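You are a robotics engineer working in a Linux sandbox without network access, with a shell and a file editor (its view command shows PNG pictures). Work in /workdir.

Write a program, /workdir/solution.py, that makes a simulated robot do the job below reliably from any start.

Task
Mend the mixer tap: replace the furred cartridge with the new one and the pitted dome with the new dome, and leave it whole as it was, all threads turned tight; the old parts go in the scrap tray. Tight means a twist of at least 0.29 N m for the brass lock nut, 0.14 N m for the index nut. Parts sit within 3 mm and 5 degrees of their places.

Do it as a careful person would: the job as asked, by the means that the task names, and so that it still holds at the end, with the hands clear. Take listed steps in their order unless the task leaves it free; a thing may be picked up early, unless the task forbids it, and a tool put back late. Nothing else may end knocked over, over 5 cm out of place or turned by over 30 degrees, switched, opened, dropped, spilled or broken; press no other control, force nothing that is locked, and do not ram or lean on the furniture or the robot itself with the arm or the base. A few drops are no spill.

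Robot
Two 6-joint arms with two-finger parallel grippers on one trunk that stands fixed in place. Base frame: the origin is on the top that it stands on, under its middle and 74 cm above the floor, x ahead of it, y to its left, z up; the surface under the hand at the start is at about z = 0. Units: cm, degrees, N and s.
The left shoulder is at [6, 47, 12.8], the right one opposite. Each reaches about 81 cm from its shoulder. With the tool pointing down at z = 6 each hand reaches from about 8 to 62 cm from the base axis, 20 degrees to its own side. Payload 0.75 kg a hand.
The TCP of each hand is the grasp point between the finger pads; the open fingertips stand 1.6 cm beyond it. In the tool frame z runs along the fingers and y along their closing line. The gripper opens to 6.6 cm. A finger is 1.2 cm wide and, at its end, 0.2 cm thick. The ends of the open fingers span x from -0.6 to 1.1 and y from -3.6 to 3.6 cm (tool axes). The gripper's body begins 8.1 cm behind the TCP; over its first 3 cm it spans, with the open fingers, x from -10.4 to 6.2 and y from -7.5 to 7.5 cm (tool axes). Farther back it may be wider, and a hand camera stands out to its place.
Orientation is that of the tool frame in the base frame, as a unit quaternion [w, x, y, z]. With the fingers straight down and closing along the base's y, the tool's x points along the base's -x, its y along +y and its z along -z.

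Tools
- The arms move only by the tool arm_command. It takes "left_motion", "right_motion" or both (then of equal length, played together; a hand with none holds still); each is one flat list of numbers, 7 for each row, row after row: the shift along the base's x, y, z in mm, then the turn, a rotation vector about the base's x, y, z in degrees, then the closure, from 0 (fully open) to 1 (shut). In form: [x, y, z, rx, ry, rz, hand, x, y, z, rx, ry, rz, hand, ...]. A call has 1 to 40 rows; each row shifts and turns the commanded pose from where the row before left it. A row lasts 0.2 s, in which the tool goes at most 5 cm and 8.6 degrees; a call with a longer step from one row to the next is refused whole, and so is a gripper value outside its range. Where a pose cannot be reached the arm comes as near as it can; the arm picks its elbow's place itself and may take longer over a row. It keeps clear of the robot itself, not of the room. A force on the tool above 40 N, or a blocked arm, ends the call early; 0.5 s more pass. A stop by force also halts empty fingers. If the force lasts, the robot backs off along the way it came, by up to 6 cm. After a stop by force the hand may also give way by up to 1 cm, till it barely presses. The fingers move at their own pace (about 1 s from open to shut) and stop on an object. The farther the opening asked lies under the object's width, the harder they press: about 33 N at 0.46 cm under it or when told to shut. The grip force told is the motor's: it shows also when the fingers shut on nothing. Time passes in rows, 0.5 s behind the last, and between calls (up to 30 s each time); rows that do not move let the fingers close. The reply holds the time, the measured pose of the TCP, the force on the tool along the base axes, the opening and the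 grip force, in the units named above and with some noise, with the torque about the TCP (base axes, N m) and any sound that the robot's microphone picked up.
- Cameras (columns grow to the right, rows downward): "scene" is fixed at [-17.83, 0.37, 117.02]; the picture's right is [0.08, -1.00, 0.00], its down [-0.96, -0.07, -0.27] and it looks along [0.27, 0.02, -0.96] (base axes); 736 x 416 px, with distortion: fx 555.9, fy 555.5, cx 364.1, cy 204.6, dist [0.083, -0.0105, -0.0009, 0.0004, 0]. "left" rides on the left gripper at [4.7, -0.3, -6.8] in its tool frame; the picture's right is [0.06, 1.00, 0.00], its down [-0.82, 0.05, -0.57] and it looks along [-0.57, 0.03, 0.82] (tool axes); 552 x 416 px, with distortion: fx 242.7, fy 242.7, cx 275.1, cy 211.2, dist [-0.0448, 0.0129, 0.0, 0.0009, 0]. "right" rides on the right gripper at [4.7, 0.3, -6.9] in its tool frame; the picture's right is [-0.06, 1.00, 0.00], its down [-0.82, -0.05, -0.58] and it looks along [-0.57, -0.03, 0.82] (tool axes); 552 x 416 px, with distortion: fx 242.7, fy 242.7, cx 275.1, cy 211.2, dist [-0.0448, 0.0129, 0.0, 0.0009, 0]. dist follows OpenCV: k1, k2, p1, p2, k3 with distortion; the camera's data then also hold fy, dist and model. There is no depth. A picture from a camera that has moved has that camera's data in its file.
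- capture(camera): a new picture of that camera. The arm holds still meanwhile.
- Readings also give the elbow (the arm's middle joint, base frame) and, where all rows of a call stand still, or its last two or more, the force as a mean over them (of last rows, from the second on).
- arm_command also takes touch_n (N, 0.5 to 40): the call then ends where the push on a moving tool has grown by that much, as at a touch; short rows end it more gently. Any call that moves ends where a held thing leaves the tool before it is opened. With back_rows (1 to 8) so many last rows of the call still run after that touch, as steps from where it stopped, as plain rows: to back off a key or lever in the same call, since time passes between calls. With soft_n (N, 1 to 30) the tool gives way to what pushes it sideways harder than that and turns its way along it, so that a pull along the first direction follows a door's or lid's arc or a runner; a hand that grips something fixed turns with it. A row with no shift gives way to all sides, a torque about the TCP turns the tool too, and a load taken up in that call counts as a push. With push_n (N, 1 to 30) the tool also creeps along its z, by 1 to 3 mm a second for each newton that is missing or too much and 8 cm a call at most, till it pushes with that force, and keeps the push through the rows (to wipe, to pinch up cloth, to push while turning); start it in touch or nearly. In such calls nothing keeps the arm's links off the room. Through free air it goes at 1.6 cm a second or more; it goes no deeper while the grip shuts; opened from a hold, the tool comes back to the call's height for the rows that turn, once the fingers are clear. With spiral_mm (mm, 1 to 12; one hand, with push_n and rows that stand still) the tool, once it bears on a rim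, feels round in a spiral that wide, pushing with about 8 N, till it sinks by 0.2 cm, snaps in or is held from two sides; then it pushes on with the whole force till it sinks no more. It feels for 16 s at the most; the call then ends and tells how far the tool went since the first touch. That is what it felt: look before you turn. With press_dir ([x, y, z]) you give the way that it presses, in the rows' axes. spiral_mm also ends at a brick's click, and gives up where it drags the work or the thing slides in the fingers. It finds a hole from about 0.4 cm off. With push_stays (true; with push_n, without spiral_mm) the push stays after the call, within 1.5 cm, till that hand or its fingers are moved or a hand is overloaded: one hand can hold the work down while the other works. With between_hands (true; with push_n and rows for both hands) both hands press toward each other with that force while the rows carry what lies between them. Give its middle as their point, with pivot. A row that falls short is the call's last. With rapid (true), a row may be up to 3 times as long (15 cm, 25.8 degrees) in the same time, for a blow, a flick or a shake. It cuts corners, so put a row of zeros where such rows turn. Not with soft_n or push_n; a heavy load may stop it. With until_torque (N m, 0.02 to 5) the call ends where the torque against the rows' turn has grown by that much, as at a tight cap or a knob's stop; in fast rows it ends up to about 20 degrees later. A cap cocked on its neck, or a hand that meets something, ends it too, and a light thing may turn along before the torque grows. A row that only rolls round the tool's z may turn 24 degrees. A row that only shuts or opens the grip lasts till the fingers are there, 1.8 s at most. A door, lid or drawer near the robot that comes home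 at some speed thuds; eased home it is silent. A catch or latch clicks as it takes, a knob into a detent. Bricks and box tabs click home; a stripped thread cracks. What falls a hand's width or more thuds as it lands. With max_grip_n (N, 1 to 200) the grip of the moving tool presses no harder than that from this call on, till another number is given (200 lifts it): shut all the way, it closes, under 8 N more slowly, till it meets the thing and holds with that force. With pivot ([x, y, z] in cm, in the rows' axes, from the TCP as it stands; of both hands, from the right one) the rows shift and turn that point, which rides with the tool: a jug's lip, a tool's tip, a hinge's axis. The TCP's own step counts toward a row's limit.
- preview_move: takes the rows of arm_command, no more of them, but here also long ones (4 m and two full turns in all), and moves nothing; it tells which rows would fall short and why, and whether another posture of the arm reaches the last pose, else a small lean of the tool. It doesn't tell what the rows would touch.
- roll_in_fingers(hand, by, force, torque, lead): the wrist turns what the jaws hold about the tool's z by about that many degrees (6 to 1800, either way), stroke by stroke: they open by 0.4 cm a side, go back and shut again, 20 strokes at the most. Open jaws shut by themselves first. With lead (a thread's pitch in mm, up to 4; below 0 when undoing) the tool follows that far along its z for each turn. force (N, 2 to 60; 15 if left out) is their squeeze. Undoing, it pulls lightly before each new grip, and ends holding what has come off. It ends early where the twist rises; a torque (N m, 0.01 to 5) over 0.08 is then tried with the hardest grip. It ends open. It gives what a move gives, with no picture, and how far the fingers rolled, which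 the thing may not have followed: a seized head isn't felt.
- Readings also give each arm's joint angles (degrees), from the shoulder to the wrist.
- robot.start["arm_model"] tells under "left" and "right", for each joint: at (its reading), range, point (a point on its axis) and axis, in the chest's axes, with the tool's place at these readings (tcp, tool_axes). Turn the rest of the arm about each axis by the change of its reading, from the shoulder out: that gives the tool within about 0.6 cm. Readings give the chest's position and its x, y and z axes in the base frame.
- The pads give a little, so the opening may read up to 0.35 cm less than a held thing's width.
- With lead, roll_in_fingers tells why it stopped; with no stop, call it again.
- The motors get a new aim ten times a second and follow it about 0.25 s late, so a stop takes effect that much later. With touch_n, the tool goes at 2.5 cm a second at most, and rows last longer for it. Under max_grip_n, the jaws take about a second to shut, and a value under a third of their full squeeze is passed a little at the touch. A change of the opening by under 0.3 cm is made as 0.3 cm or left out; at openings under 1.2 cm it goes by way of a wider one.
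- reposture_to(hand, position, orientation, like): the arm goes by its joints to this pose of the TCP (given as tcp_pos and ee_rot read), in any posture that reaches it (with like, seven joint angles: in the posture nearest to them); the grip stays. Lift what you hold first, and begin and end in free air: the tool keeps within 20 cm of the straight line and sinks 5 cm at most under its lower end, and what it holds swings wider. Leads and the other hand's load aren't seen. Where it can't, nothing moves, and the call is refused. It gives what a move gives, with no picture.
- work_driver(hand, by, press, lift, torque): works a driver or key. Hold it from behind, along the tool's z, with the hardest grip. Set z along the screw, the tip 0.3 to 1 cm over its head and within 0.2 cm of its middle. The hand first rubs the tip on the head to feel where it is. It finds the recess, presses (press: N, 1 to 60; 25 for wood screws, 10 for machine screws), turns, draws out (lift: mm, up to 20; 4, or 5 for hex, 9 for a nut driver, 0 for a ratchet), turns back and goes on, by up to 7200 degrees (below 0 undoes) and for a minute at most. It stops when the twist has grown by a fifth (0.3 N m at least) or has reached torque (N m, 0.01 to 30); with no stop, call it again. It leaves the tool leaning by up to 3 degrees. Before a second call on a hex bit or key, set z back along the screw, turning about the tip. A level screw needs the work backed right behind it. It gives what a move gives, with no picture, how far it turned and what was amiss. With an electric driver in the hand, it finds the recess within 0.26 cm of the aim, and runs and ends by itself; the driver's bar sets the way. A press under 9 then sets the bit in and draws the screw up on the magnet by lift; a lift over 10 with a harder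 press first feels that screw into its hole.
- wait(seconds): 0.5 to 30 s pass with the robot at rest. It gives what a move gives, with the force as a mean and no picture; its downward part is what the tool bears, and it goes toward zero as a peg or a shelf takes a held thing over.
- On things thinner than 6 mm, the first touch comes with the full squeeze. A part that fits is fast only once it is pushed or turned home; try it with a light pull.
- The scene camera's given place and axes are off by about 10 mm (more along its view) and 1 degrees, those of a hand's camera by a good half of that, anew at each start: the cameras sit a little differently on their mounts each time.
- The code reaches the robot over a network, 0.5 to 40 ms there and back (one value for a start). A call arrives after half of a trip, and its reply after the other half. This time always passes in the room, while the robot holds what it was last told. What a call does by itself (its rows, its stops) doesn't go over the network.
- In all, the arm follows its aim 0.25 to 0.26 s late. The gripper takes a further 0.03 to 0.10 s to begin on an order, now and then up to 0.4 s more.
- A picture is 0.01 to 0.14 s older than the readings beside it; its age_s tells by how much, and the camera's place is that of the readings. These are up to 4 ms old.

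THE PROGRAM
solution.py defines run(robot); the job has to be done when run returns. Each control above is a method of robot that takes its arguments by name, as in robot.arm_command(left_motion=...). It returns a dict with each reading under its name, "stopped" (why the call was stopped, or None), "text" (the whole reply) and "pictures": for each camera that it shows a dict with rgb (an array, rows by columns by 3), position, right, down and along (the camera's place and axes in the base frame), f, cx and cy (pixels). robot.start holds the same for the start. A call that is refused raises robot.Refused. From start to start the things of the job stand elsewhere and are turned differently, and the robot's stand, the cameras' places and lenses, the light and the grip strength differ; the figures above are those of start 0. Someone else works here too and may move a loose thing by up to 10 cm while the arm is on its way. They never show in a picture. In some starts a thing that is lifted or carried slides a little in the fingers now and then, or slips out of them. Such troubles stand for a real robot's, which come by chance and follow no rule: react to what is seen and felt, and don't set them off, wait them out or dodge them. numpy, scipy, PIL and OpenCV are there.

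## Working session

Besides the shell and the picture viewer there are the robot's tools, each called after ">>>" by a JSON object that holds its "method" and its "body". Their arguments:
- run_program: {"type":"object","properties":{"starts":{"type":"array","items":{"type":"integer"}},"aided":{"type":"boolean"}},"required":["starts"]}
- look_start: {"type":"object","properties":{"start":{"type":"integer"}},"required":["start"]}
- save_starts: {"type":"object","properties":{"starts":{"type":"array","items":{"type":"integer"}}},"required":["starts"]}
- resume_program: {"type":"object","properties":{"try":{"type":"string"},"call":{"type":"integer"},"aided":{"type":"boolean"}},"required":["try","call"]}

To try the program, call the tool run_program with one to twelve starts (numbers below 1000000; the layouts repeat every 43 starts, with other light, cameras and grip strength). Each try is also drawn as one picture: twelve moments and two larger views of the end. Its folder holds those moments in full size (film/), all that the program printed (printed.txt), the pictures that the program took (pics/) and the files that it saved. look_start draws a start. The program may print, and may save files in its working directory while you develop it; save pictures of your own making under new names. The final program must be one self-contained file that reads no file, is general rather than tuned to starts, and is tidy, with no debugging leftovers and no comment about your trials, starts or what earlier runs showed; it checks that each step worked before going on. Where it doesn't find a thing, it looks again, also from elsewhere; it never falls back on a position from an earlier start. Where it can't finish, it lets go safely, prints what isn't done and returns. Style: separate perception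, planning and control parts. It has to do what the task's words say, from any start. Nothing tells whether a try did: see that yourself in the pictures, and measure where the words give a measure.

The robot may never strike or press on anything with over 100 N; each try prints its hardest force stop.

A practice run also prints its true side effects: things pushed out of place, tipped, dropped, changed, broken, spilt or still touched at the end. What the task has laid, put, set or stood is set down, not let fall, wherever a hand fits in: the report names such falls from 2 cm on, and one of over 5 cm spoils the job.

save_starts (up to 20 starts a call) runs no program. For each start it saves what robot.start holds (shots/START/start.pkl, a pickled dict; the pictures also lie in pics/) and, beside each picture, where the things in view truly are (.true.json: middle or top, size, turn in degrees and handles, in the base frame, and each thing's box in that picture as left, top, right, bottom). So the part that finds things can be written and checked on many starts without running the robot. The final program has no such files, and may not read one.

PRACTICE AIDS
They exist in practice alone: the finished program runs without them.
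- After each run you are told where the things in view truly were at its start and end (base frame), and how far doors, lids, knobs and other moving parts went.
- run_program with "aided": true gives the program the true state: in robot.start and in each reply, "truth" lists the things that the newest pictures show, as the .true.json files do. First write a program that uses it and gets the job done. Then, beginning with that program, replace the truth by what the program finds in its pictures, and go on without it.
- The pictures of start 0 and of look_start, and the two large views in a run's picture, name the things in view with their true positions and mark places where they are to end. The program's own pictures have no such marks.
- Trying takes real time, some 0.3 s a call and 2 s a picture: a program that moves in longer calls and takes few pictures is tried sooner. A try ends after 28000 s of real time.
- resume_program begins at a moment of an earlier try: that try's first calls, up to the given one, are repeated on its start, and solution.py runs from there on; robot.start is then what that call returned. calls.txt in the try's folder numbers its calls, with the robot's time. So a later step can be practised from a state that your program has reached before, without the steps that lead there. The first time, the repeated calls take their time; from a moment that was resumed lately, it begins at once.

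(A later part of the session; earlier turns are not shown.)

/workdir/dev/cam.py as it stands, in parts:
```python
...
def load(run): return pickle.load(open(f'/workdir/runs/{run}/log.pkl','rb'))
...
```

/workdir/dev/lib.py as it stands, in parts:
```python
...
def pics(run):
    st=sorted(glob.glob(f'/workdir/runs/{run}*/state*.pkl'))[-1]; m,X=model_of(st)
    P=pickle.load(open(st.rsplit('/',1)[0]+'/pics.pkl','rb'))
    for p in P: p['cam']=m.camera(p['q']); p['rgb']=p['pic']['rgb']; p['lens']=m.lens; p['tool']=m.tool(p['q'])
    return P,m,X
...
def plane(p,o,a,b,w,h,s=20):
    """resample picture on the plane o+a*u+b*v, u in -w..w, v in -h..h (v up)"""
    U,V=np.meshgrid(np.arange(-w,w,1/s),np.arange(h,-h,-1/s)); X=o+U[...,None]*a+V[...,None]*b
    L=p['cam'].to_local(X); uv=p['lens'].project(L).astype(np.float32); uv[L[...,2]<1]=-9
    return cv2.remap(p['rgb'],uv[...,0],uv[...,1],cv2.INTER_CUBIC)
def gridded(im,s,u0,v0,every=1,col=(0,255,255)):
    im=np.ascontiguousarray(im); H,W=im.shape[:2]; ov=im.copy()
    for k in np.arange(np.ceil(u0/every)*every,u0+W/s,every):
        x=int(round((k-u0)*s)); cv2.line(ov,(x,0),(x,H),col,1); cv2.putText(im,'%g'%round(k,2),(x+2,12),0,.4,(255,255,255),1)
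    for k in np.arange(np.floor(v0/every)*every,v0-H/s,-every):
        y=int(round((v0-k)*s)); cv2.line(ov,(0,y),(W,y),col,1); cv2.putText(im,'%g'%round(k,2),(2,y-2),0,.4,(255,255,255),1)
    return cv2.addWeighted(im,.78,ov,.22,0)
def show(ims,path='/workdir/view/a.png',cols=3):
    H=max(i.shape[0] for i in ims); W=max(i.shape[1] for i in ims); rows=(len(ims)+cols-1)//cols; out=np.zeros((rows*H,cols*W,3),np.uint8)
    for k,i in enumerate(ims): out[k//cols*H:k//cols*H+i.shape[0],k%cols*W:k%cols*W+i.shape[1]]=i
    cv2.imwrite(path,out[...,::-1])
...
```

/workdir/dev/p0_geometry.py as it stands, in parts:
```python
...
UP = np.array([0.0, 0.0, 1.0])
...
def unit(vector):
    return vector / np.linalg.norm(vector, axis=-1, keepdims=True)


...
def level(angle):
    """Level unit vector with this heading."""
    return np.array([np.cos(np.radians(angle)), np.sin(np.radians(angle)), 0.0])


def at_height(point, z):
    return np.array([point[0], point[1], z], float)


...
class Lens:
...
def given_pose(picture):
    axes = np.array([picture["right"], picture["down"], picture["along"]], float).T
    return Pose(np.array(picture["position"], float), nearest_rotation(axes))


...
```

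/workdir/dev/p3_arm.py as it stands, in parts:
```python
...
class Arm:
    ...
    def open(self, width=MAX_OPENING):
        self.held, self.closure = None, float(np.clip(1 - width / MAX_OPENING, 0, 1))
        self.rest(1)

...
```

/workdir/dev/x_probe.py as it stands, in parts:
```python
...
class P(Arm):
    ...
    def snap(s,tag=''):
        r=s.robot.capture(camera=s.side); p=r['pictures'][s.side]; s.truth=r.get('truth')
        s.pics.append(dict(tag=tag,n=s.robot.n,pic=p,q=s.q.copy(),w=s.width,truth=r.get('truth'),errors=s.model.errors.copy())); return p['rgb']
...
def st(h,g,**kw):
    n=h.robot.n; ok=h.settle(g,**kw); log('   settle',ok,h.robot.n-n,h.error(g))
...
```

View /workdir/view/a.png

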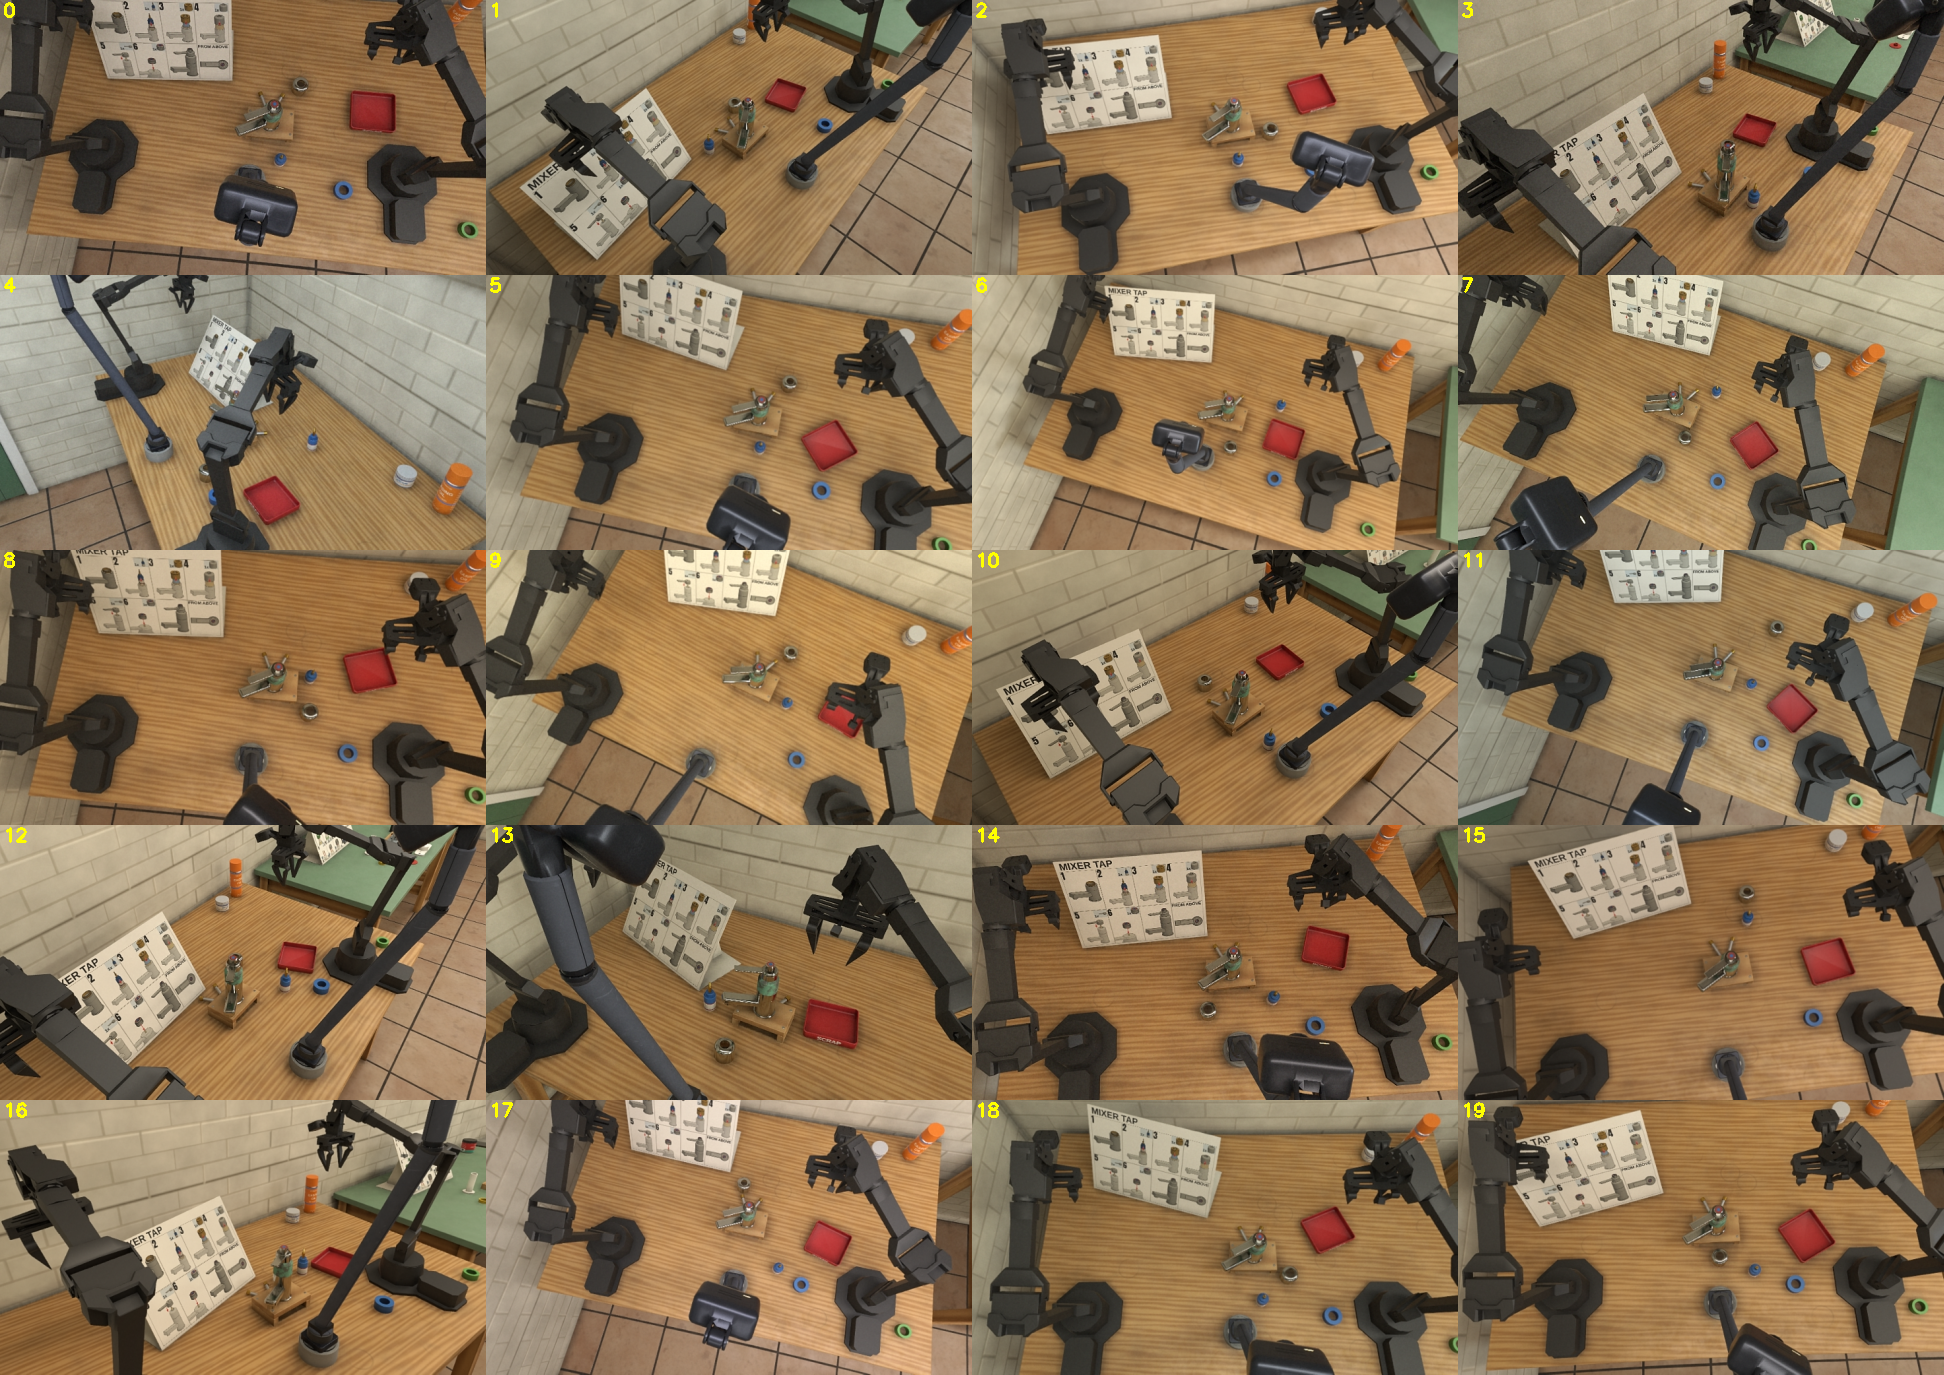

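View /workdir/view/b.png

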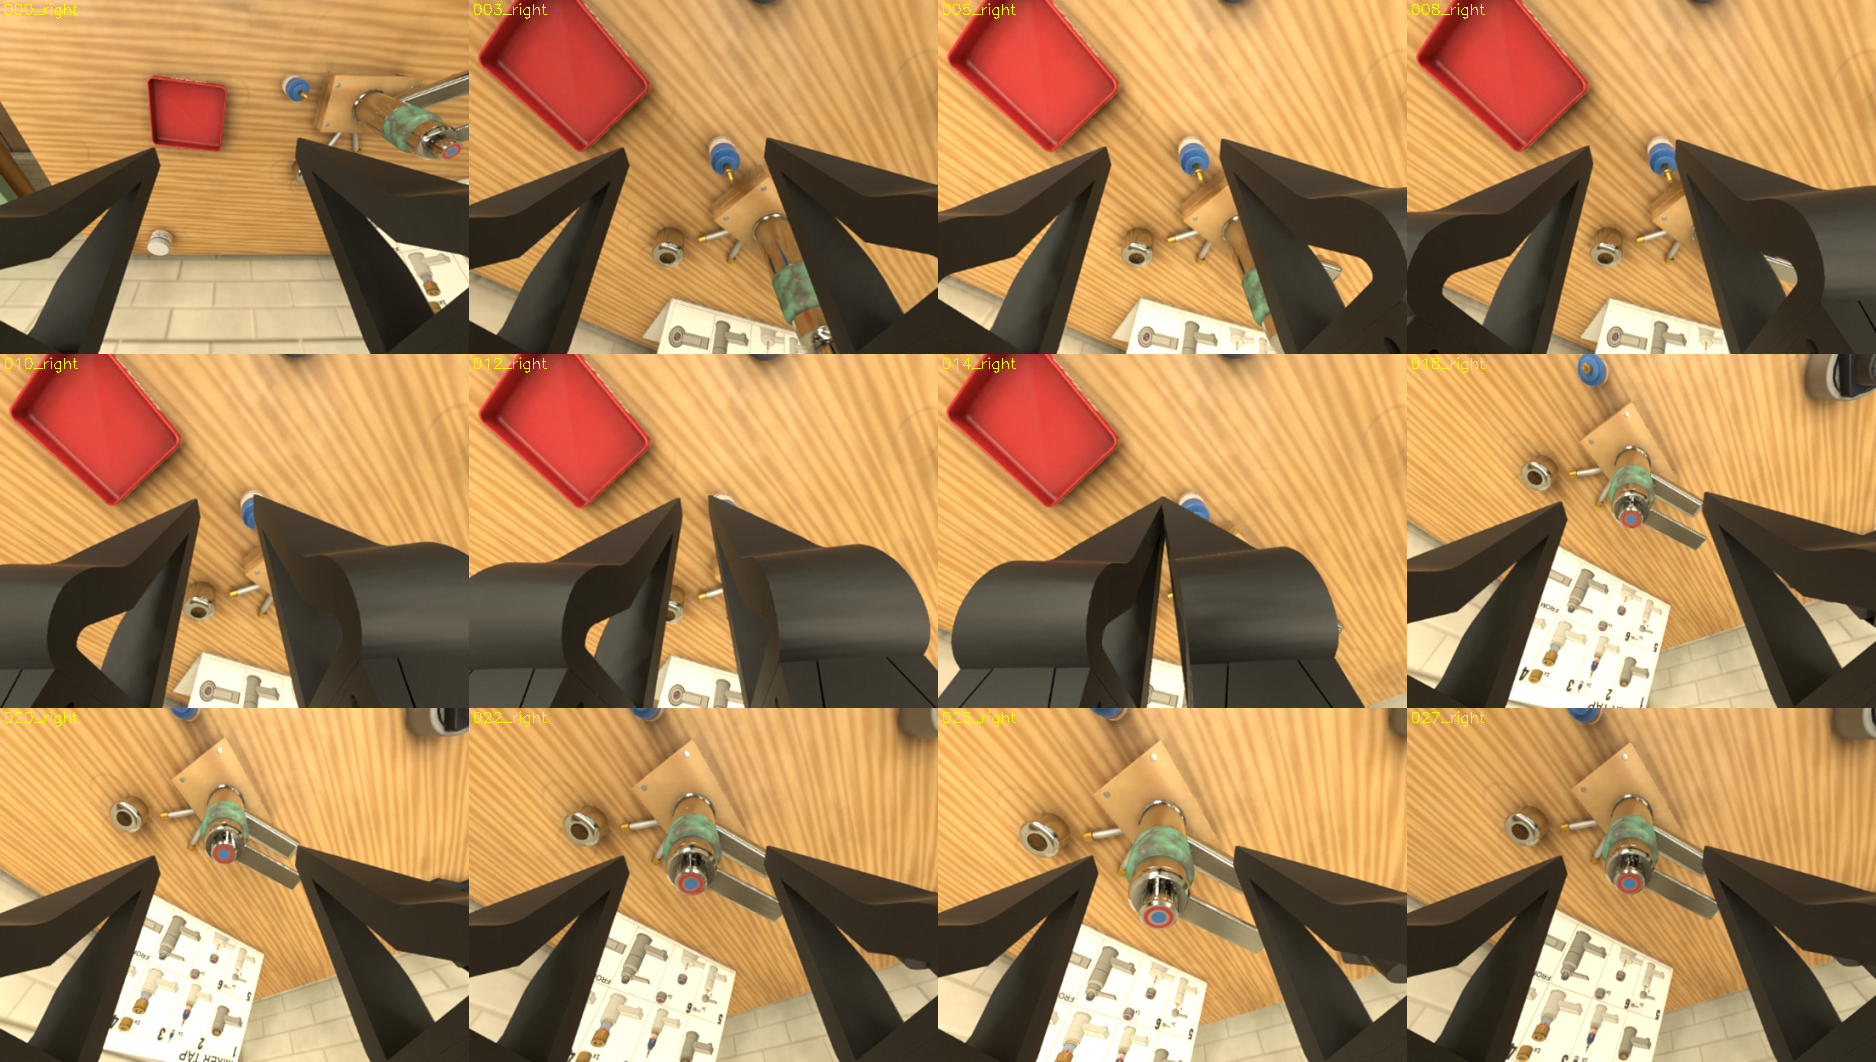

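```bash
cd /workdir/dev; python3 - <<'E'
from lib import *
for r in ['010','011','012','016','017','018','019','022','024']:
    try: P,m,X=pics(r)
    except Exception as e: print(r,e); continue
    print(r,[(i,p['tag'][:12]) for i,p in enumerate(P) if p['tag'] not in('r',)][:40])
E
ls ../runs/012_start0; cat ../runs/012_start0/printed.txt | tail -20
```

```text
010 [(0, 'cal'), (1, 'cal'), (2, 'cal'), (3, 'cal'), (4, 'cal'), (5, 'cal'), (6, 'cal'), (7, 'cal'), (8, 'at nut'), (9, 'rolled'), (10, 'rolled'), (11, 'rolled'), (12, 'rolled'), (13, 'rolled'), (14, 'rolled'), (15, 'rolled'), (16, 'rolled'), (17, 'rolled')]
011 [(0, 'lifted'), (1, 'turned'), (2, 'low'), (3, 'down'), (4, 'let go'), (5, 'over lever'), (6, 'side'), (7, 'at lever'), (8, 'gripped'), (9, 'pull'), (10, 'pull'), (11, 'pull')]
012 [(0, 'up'), (1, 'low'), (2, 'down'), (3, 'let go'), (4, 'over dome'), (5, 'side'), (6, ''), (7, 'at dome'), (8, 'gripped'), (9, 'pull'), (10, 'pull')]
016 [(0, 'pulled'), (1, 'pulled'), (2, 'pulled'), (3, 'pulled'), (4, 'pulled'), (5, 'lift'), (6, 'lift'), (7, 'lift'), (8, 'lift'), (9, 'low'), (10, 'down'), (11, 'let go'), (12, 'side'), (13, 'over'), (14, 'over')]
017 [(0, 'at'), (1, 'gripped'), (2, 'pull'), (3, 'lift'), (4, 'lift'), (5, 'lift'), (6, 'lift'), (7, 'lift'), (8, 'low'), (9, 'down'), (10, 'down'), (11, 'let go'), (12, 'side'), (13, 'over'), (14, 'bore'), (15, 'bore'), (16, 'bore'), (17, 'bore'), (18, 'bore')]
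018 [(0, 'far'), (1, 'side'), (2, 'over'), (3, 'at'), (4, 'gripped'), (5, 'lifted'), (6, 'over'), (7, 'over'), (8, 'sink 19.30'), (9, 'sink 18.55'), (10, 'sink 17.80'), (11, 'sink 17.05'), (12, 'sink 16.30'), (13, 'sink 15.55'), (14, 'sink 14.80'), (15, 'end')]
019 [(0, 'push'), (1, 'push'), (2, 'push'), (3, 'push'), (4, 'relaxed'), (5, 'let go'), (6, 'before pick'), (7, 'at'), (8, 'gripped'), (9, 'lifted'), (10, 'over'), (11, 'over'), (12, 'sink 16.60'), (13, 'sink 16.00'), (14, 'end')]
022 [(0, 'before pick'), (1, 'at'), (2, 'gripped'), (3, 'lifted'), (4, 'over'), (5, 'over'), (6, 'end'), (7, 'let go'), (8, 'before pick'), (9, 'at'), (10, 'gripped'), (11, 'lifted'), (12, 'over'), (13, 'over'), (14, 'end'), (15, 'relaxed'), (16, 'let go')]
024 [(0, 'pushed'), (1, 'before pick'), (2, 'at'), (3, 'gripped'), (4, 'lifted'), (5, 'over'), (6, 'over'), (7, 'end')]
calls.txt
film
film.png
log.txt
pics
pics.pkl
printed.txt
solution.py
state196.pkl
state204.pkl
```

```bash
cd /workdir/dev; python3 - <<'E'
from lib import *
sel=[('024',1),('024',4),('022',8),('022',11),('022',0),('022',3),('019',6),('019',9),('018',2),('018',5),('017',5),('012',10)]
ims=[]
for r,i in sel:
    P,m,X=pics(r); im=P[i]['rgb'].copy(); cv2.putText(im,f'{r} {i} {P[i]["tag"]}',(3,14),0,.5,(0,255,255),1); ims.append(im)
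show(ims,cols=4)
E
```

```text
(no output)
```

View /workdir/view/a.png

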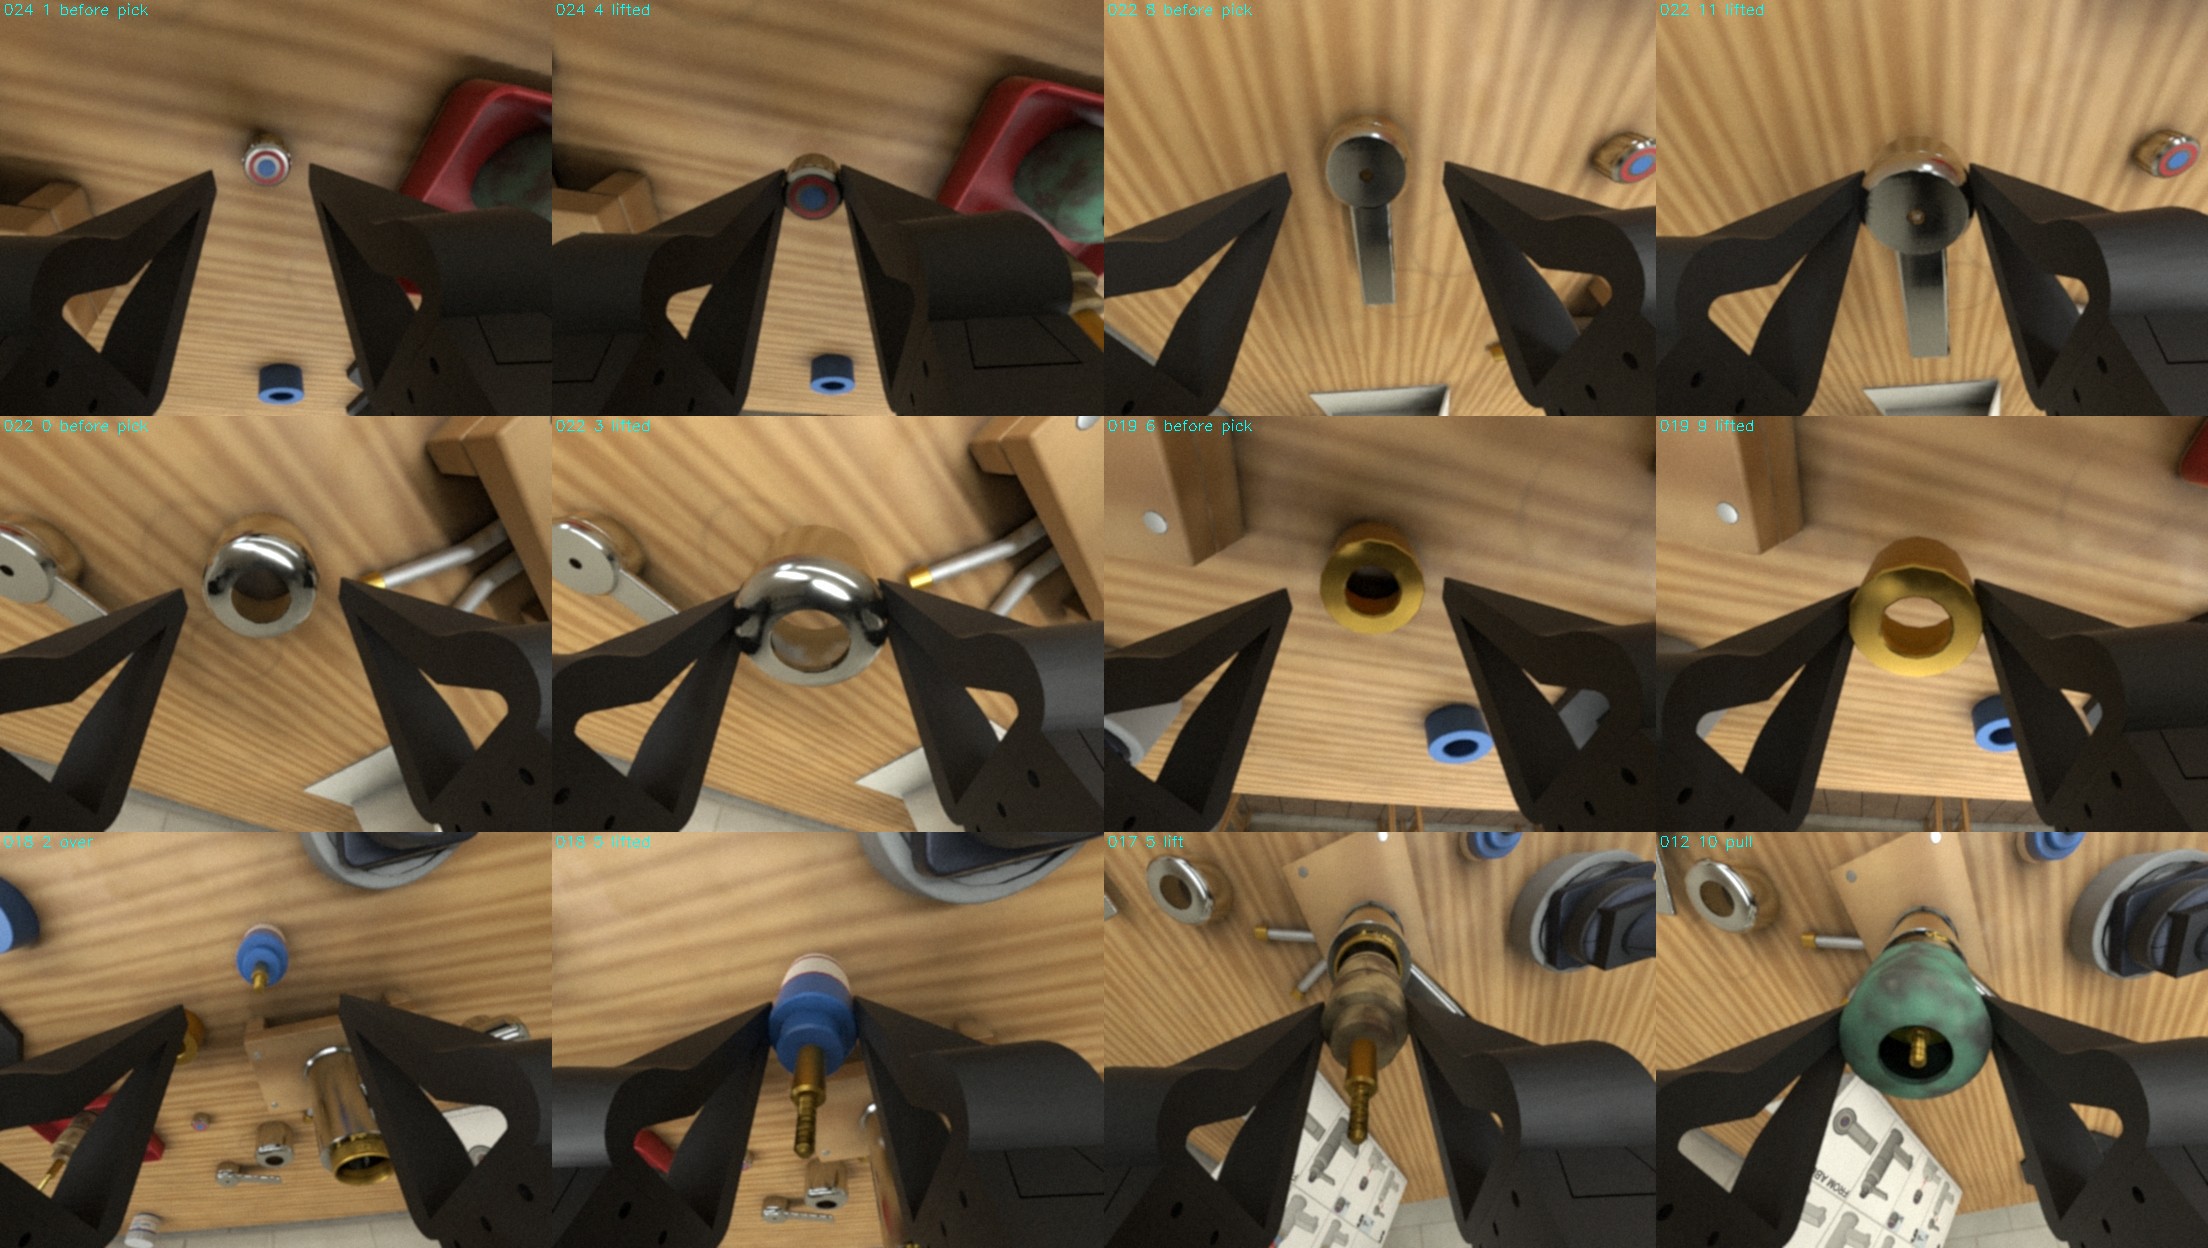

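```bash
cd /workdir/dev; cat > lay.py <<'E'
import json,glob,pickle,numpy as np
def layout(s):
    T={}
    for k in (s%43,s%43+43):
        for f in glob.glob(f'/workdir/shots/{k}/pics/*.true.json'):
            for t in json.load(open(f))['things']: T.setdefault(t['name'],t)
    return T
def boxd(p,t):
    a=np.radians(t['yaw']); d=np.array(p[:2])-t['centre'][:2]; l=np.array([d@[np.cos(a),np.sin(a)],d@[-np.sin(a),np.cos(a)]])
    return np.linalg.norm(np.maximum(abs(l)-np.array(t['size'][:2])/2,0))
if __name__=='__main__':
  for s in range(43):
    T=layout(s); st=pickle.load(open(f'/workdir/shots/{s}/start.pkl','rb')); L=T.get('tap leaflet'); o=f'{s:2d} '
    tap=np.array((T.get('index nut') or T.get('pitted dome') or {'centre':[np.nan]*3})['centre'][:2])
    o+=f'tap {tap} L{boxd(tap,L):3.0f} | '
    for n in('new cartridge','new dome'):
        if n in T:
            c=np.array(T[n]['centre'][:2]); o+=f'{n[4:8]} d{(c-tap).round().astype(int)!s:10} R{np.linalg.norm(c-[6,-47]):3.0f} Lf{boxd(c,L):3.0f} m{np.linalg.norm(c):3.0f} | '
    print(o,'l',np.round(st['left_tcp_pos']).astype(int),'r',np.round(st['right_tcp_pos']).astype(int))
E
python3 lay.py
```

```text
 0 tap [19. -5.] L 20 | cart d[-12  -4]  R 38 Lf 32 m 12 | dome d[14 -9]    R 43 Lf 23 m 36 |  l [30 47 33] r [ 29 -31  34]
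 1 tap [24.  0.] L 21 | cart d[ 7 12]    R 64 Lf  7 m 33 | dome d[ 13 -10]  R 49 Lf 29 m 38 |  l [30 47 33] r [ 30 -18  34]
 2 tap [24.  0.] L 21 | cart d[-12   0]  R 47 Lf 28 m 12 | dome d[ -4 -13]  R 37 Lf 34 m 24 |  l [30 47 33] r [ 30 -29  34]
 3 tap [19. -5.] L 17 | cart d[-10  -2]  R 40 Lf 26 m 12 | dome d[ 10 -17]  R 34 Lf 19 m 37 |  l [30 47 36] r [ 27 -32  37]
 4 tap [29. -5.] L 12 | cart d[ 22 -18]  R 51 Lf 30 m 56 | dome d[-18 -14]  R 29 Lf 34 m 22 |  l [30 47 33] r [ 28 -31  34]
 5 tap [24.  0.] L 22 | cart d[-10  -2]  R 45 Lf 31 m 14 | dome d[15 -8]    R 51 Lf 23 m 40 |  l [30 47 33] r [ 28 -22  34]
 6 tap [19. -5.] L 26 | cart d[ 10 -20]  R 32 Lf 35 m 38 | dome d[-12  -5]  R 37 Lf 39 m 12 |  l [30 47 33] r [ 26 -33  34]Traceback (most recent call last):
  File "/workdir/dev/lay.py", line 15, in <module>
    o+=f'tap {tap} L{boxd(tap,L):3.0f} | '
                     ~~~~^^^^^^^
  File "/workdir/dev/lay.py", line 9, in boxd
    a=np.radians(t['yaw']); d=np.array(p[:2])-t['centre'][:2]; l=np.array([d@[np.cos(a),np.sin(a)],d@[-np.sin(a),np.cos(a)]])
                 ~^^^^^^^
TypeError: 'NoneType' object is not subscriptable
```

```bash
cd /workdir/dev; sed -i 's/^def boxd(p,t):/def boxd(p,t):\n    if t is None: return np.nan/' lay.py; python3 lay.py | tail -36
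```

```text
 7 tap [24.  0.] Lnan | cart d[ 12 -11]  R 47 Lfnan m 38 | dome d[-9 -7]    R 41 Lfnan m 17 |  l [30 47 33] r [ 31 -28  34]
 8 tap [24. -5.] L 24 | cart d[  4 -12]  R 37 Lf 32 m 32 | dome d[ -8 -12]  R 32 Lf 38 m 23 |  l [30 47 34] r [ 26 -32  34]
 9 tap [34. -5.] Lnan | cart d[ -3 -13]  R 38 Lfnan m 36 | dome d[15 -8]    R 55 Lfnan m 51 |  l [30 47 33] r [ 29 -30  34]
10 tap [24.  0.] L 23 | cart d[-15   1]  R 48 Lf 35 m  9 | dome d[18  0]    R 59 Lf 16 m 42 |  l [30 47 33] r [ 29 -20  34]
11 tap [24.  0.] L 29 | cart d[  0 -14]  R 38 Lf 35 m 28 | dome d[ 24 -17]  R 52 Lf 24 m 51 |  l [30 47 34] r [ 27 -23  34]
12 tap [29. -5.] L 13 | cart d[ -9 -17]  R 29 Lf 27 m 29 | dome d[ 12 -17]  R 43 Lf 16 m 47 |  l [30 47 33] r [ 30 -35  34]
13 tap [34. -5.] L 21 | cart d[-2 16]    R 63 Lf  7 m 34 | dome d[-15   5]  R 49 Lf 24 m 19 |  l [30 47 34] r [ 30 -20  34]
14 tap [24.  0.] L 16 | cart d[ -9 -12]  R 36 Lf 31 m 19 | dome d[-11   8]  R 56 Lf 27 m 15 |  l [30 47 33] r [ 29 -20  34]
15 tap [29. -5.] Lnan | cart d[ 17 -10]  R 51 Lfnan m 48 | dome d[ 26 -11]  R 58 Lfnan m 57 |  l [30 47 33] r [ 32 -38  34]
16 tap [19. -5.] L 15 | cart d[  9 -18]  R 32 Lf 16 m 36 | dome d[  9 -10]  R 39 Lf  9 m 32 |  l [30 47 34] r [ 33 -41  34]
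17 tap [24.  0.] L 23 | cart d[-15 -15]  R 32 Lf 44 m 17 | dome d[15  4]    R 61 Lf  8 m 39 |  l [30 47 33] r [ 29 -20  34]
18 tap [24. -5.] L 21 | cart d[-14  -2]  R 40 Lf 34 m 12 | dome d[ -6 -12]  R 33 Lf 34 m 24 |  l [30 47 33] r [ 30 -30  34]
19 tap [24.  0.] L 22 | cart d[-14 -11]  R 36 Lf 40 m 15 | dome d[-10  -1]  R 47 Lf 29 m 14 |  l [30 47 33] r [ 27 -23  34]
20 tap [29. -5.] Lnan | cart d[ -9 -14]  R 32 Lfnan m 27 | dome d[-11  10]  R 53 Lfnan m 19 |  l [30 47 33] r [ 29 -30  34]
21 tap [24. -5.] L 22 | cart d[-12  -4]  R 38 Lf 35 m 15 | dome d[ 16 -15]  R 43 Lf 23 m 45 |  l [30 47 32] r [ 25 -34  37]
22 tap [24.  0.] L 16 | cart d[ 8 -8]    R 47 Lf 15 m 33 | dome d[-11  -6]  R 42 Lf 28 m 15 |  l [30 47 33] r [ 28 -21  34]
23 tap [19.  0.] L 21 | cart d[11 -7]    R 47 Lf 24 m 31 | dome d[-6 14]    R 61 Lf 16 m 19 |  l [27  9 34] r [ 30 -19  34]
24 tap [19. -5.] L 16 | cart d[ -1 -13]  R 31 Lf 23 m 26 | dome d[ 8 -9]    R 39 Lf 14 m 31 |  l [30 47 34] r [ 26 -33  34]
25 tap [29. -5.] L 19 | cart d[-18  -5]  R 37 Lf 38 m 15 | dome d[  3 -14]  R 39 Lf 27 m 37 |  l [30 47 33] r [ 29 -35  34]
26 tap [24. -5.] L 22 | cart d[-15   7]  R 49 Lf 22 m  9 | dome d[22  1]    R 59 Lf 16 m 47 |  l [30 47 33] r [ 31 -28  34]
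27 tap [19. -5.] L 23 | cart d[-10   4]  R 46 Lf 31 m 10 | dome d[16  3]    R 53 Lf  9 m 35 |  l [30 47 33] r [ 29 -30  34]
28 tap [24.  0.] L 18 | cart d[-13   6]  R 53 Lf 29 m 12 | dome d[-11 -10]  R 37 Lf 32 m 17 |  l [30 47 33] r [ 25 -14  34]
29 tap [19.  0.] L 22 | cart d[-10   4]  R 51 Lf 29 m 10 | dome d[  9 -12]  R 42 Lf 24 m 30 |  l [30 47 36] r [ 30 -29  36]
30 tap [24. -5.] L 12 | cart d[-4 -9]    R 36 Lf 22 m 25 | dome d[-18  -9]  R 33 Lf 31 m 15 |  l [30 47 33] r [ 29 -31  34]
31 tap [29. -5.] L 23 | cart d[-19   2]  R 44 Lf 41 m 10 | dome d[-9  1]    R 45 Lf 32 m 20 |  l [30 47 34] r [ 28 -31  34]
32 tap [29. -5.] L 23 | cart d[-16 -10]  R 33 Lf 41 m 20 | dome d[ 10 -10]  R 47 Lf 29 m 42 |  l [30 47 33] r [ 27 -22  34]
33 tap [24.  0.] L 24 | cart d[ -4 -14]  R 36 Lf 38 m 25 | dome d[-9 -2]    R 45 Lf 33 m 15 |  l [30 47 33] r [ 28 -21  34]
34 tap [24.  0.] L 24 | cart d[ -9 -22]  R 27 Lf 48 m 27 | dome d[-11  -7]  R 41 Lf 36 m 15 |  l [30 47 33] r [ 28 -22  34]
35 tap [24.  0.] L 24 | cart d[20 -6]    R 56 Lf 27 m 44 | dome d[  6 -15]  R 40 Lf 36 m 34 |  l [30 47 33] r [ 27 -22  34]
36 tap [19.  0.] L 21 | cart d[  5 -12]  R 39 Lf 32 m 27 | dome d[23 -1]    R 59 Lf 17 m 42 |  l [30 47 33] r [ 30 -29  34]
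37 tap [29. -5.] L 22 | cart d[15 -2]    R 55 Lf 15 m 45 | dome d[-10  -1]  R 43 Lf 32 m 19 |  l [30 47 33] r [ 27 -23  34]
38 tap [24.  0.] L 20 | cart d[-11  -4]  R 44 Lf 32 m 13 | dome d[13 -8]    R 50 Lf 16 m 38 |  l [30 47 33] r [ 29 -21  34]
39 tap [14.  0.] L 22 | cart d[25 -4]    R 54 Lf 20 m 40 | dome d[  5 -14]  R 35 Lf 32 m 24 |  l [30 47 33] r [ 27 -23  34]
40 tap [24.  0.] L 27 | cart d[ 20 -17]  R 49 Lf 28 m 47 | dome d[-13  -6]  R 41 Lf 42 m 13 |  l [30 47 33] r [ 27 -23  34]
41 tap [24.  0.] L 21 | cart d[ -2 -15]  R 36 Lf 36 m 26 | dome d[ 23 -14]  R 53 Lf 33 m 49 |  l [30 47 36] r [ 27 -23  36]
42 tap [19.  0.] L 23 | cart d[-7  0]    R 48 Lf 27 m 12 | dome d[-18 -12]  R 35 Lf 44 m 12 |  l [30 47 34] r [ 27 -22  34]
```

```bash
cd /workdir/dev; python3 - <<'E'
from lib import *
from lay import layout
ims=[]
for s,o,az in ((3,(0,0),None),(4,(0,0),None),(13,(0,0),None),(12,(0,0),None),(2,(0,0),None),(7,(0,0),None)):
    st=pickle.load(open(f'/workdir/shots/{s}/start.pkl','rb')); pic=st['pictures']['scene']; p=dict(rgb=pic['rgb'],cam=given_pose(pic),lens=Lens(pic))
    d=unit(at_height(-p['cam'].p,0)); a=np.cross(d,UP)
    im=gridded(plane(p,np.array([0,0,28.]),a,UP,20,34,8),8,-20,62,5); cv2.putText(im,f'{s} a={a[:2].round(1)}',(30,40),0,.5,(255,255,0)); ims.append(im); print(s,p['cam'].p)
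show(ims,cols=6)
E
```

```text
3 [-19.91  62.8   91.94]
4 [-18.94 -99.72  94.35]
13 [-35.68 -24.02  82.41]
12 [-20.79  59.03  88.84]
2 [-25.61  17.63 114.54]
7 [ -3.54 -19.78 112.2 ]
```

View /workdir/view/a.png

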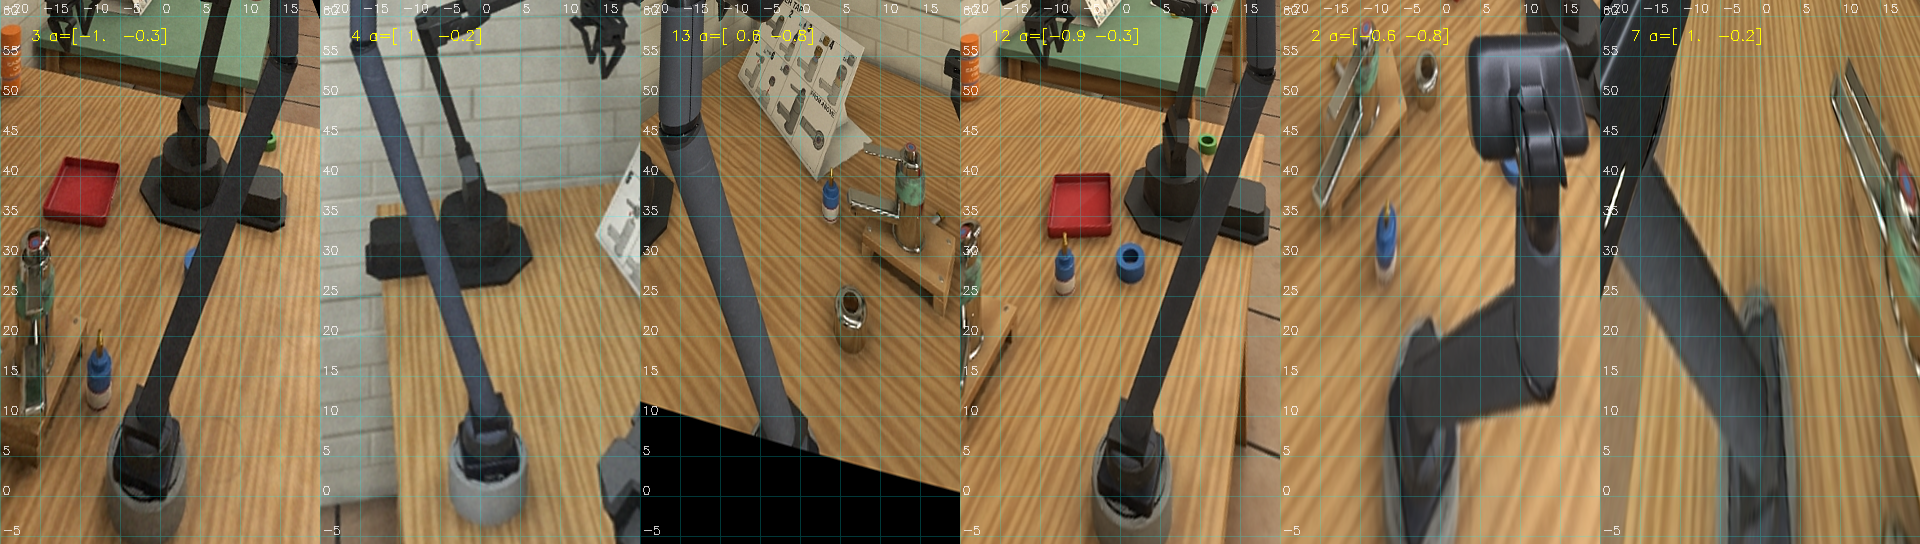

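```bash
cd /workdir/dev; python3 - <<'E'
from lib import *
ims=[]
P,m,X=pics('010'); tap=X['tap']; print(tap)
d=level(118.5)
for i in (3,5,6):
    p=P[i]; print(p['cam'].p-tap)
    ims.append(gridded(plane(p,tap+UP*0.5,level(-91.5),level(-1.5),16,16,16),16,-16,16,2))
P2,_,_=pics('011'); P3,_,_=pics('018'); P4,_,_=pics('017')
for p in (P2[6],P3[1],P4[12]):
    print(p['cam'].p-tap)
    ims.append(gridded(plane(p,tap+UP*12,d,UP,16,16,16),16,-16,28,2))
show(ims,cols=3)
E
```

```text
[20.04 -5.57  0.  ]
[ 4.52 -1.22 32.26]
[-5.48  0.68 32.16]
[-4.25  2.57 32.39]
[ -5.67 -15.88  21.49]
[-13.54 -20.24  12.92]
[ -5.35 -15.2   21.28]
```

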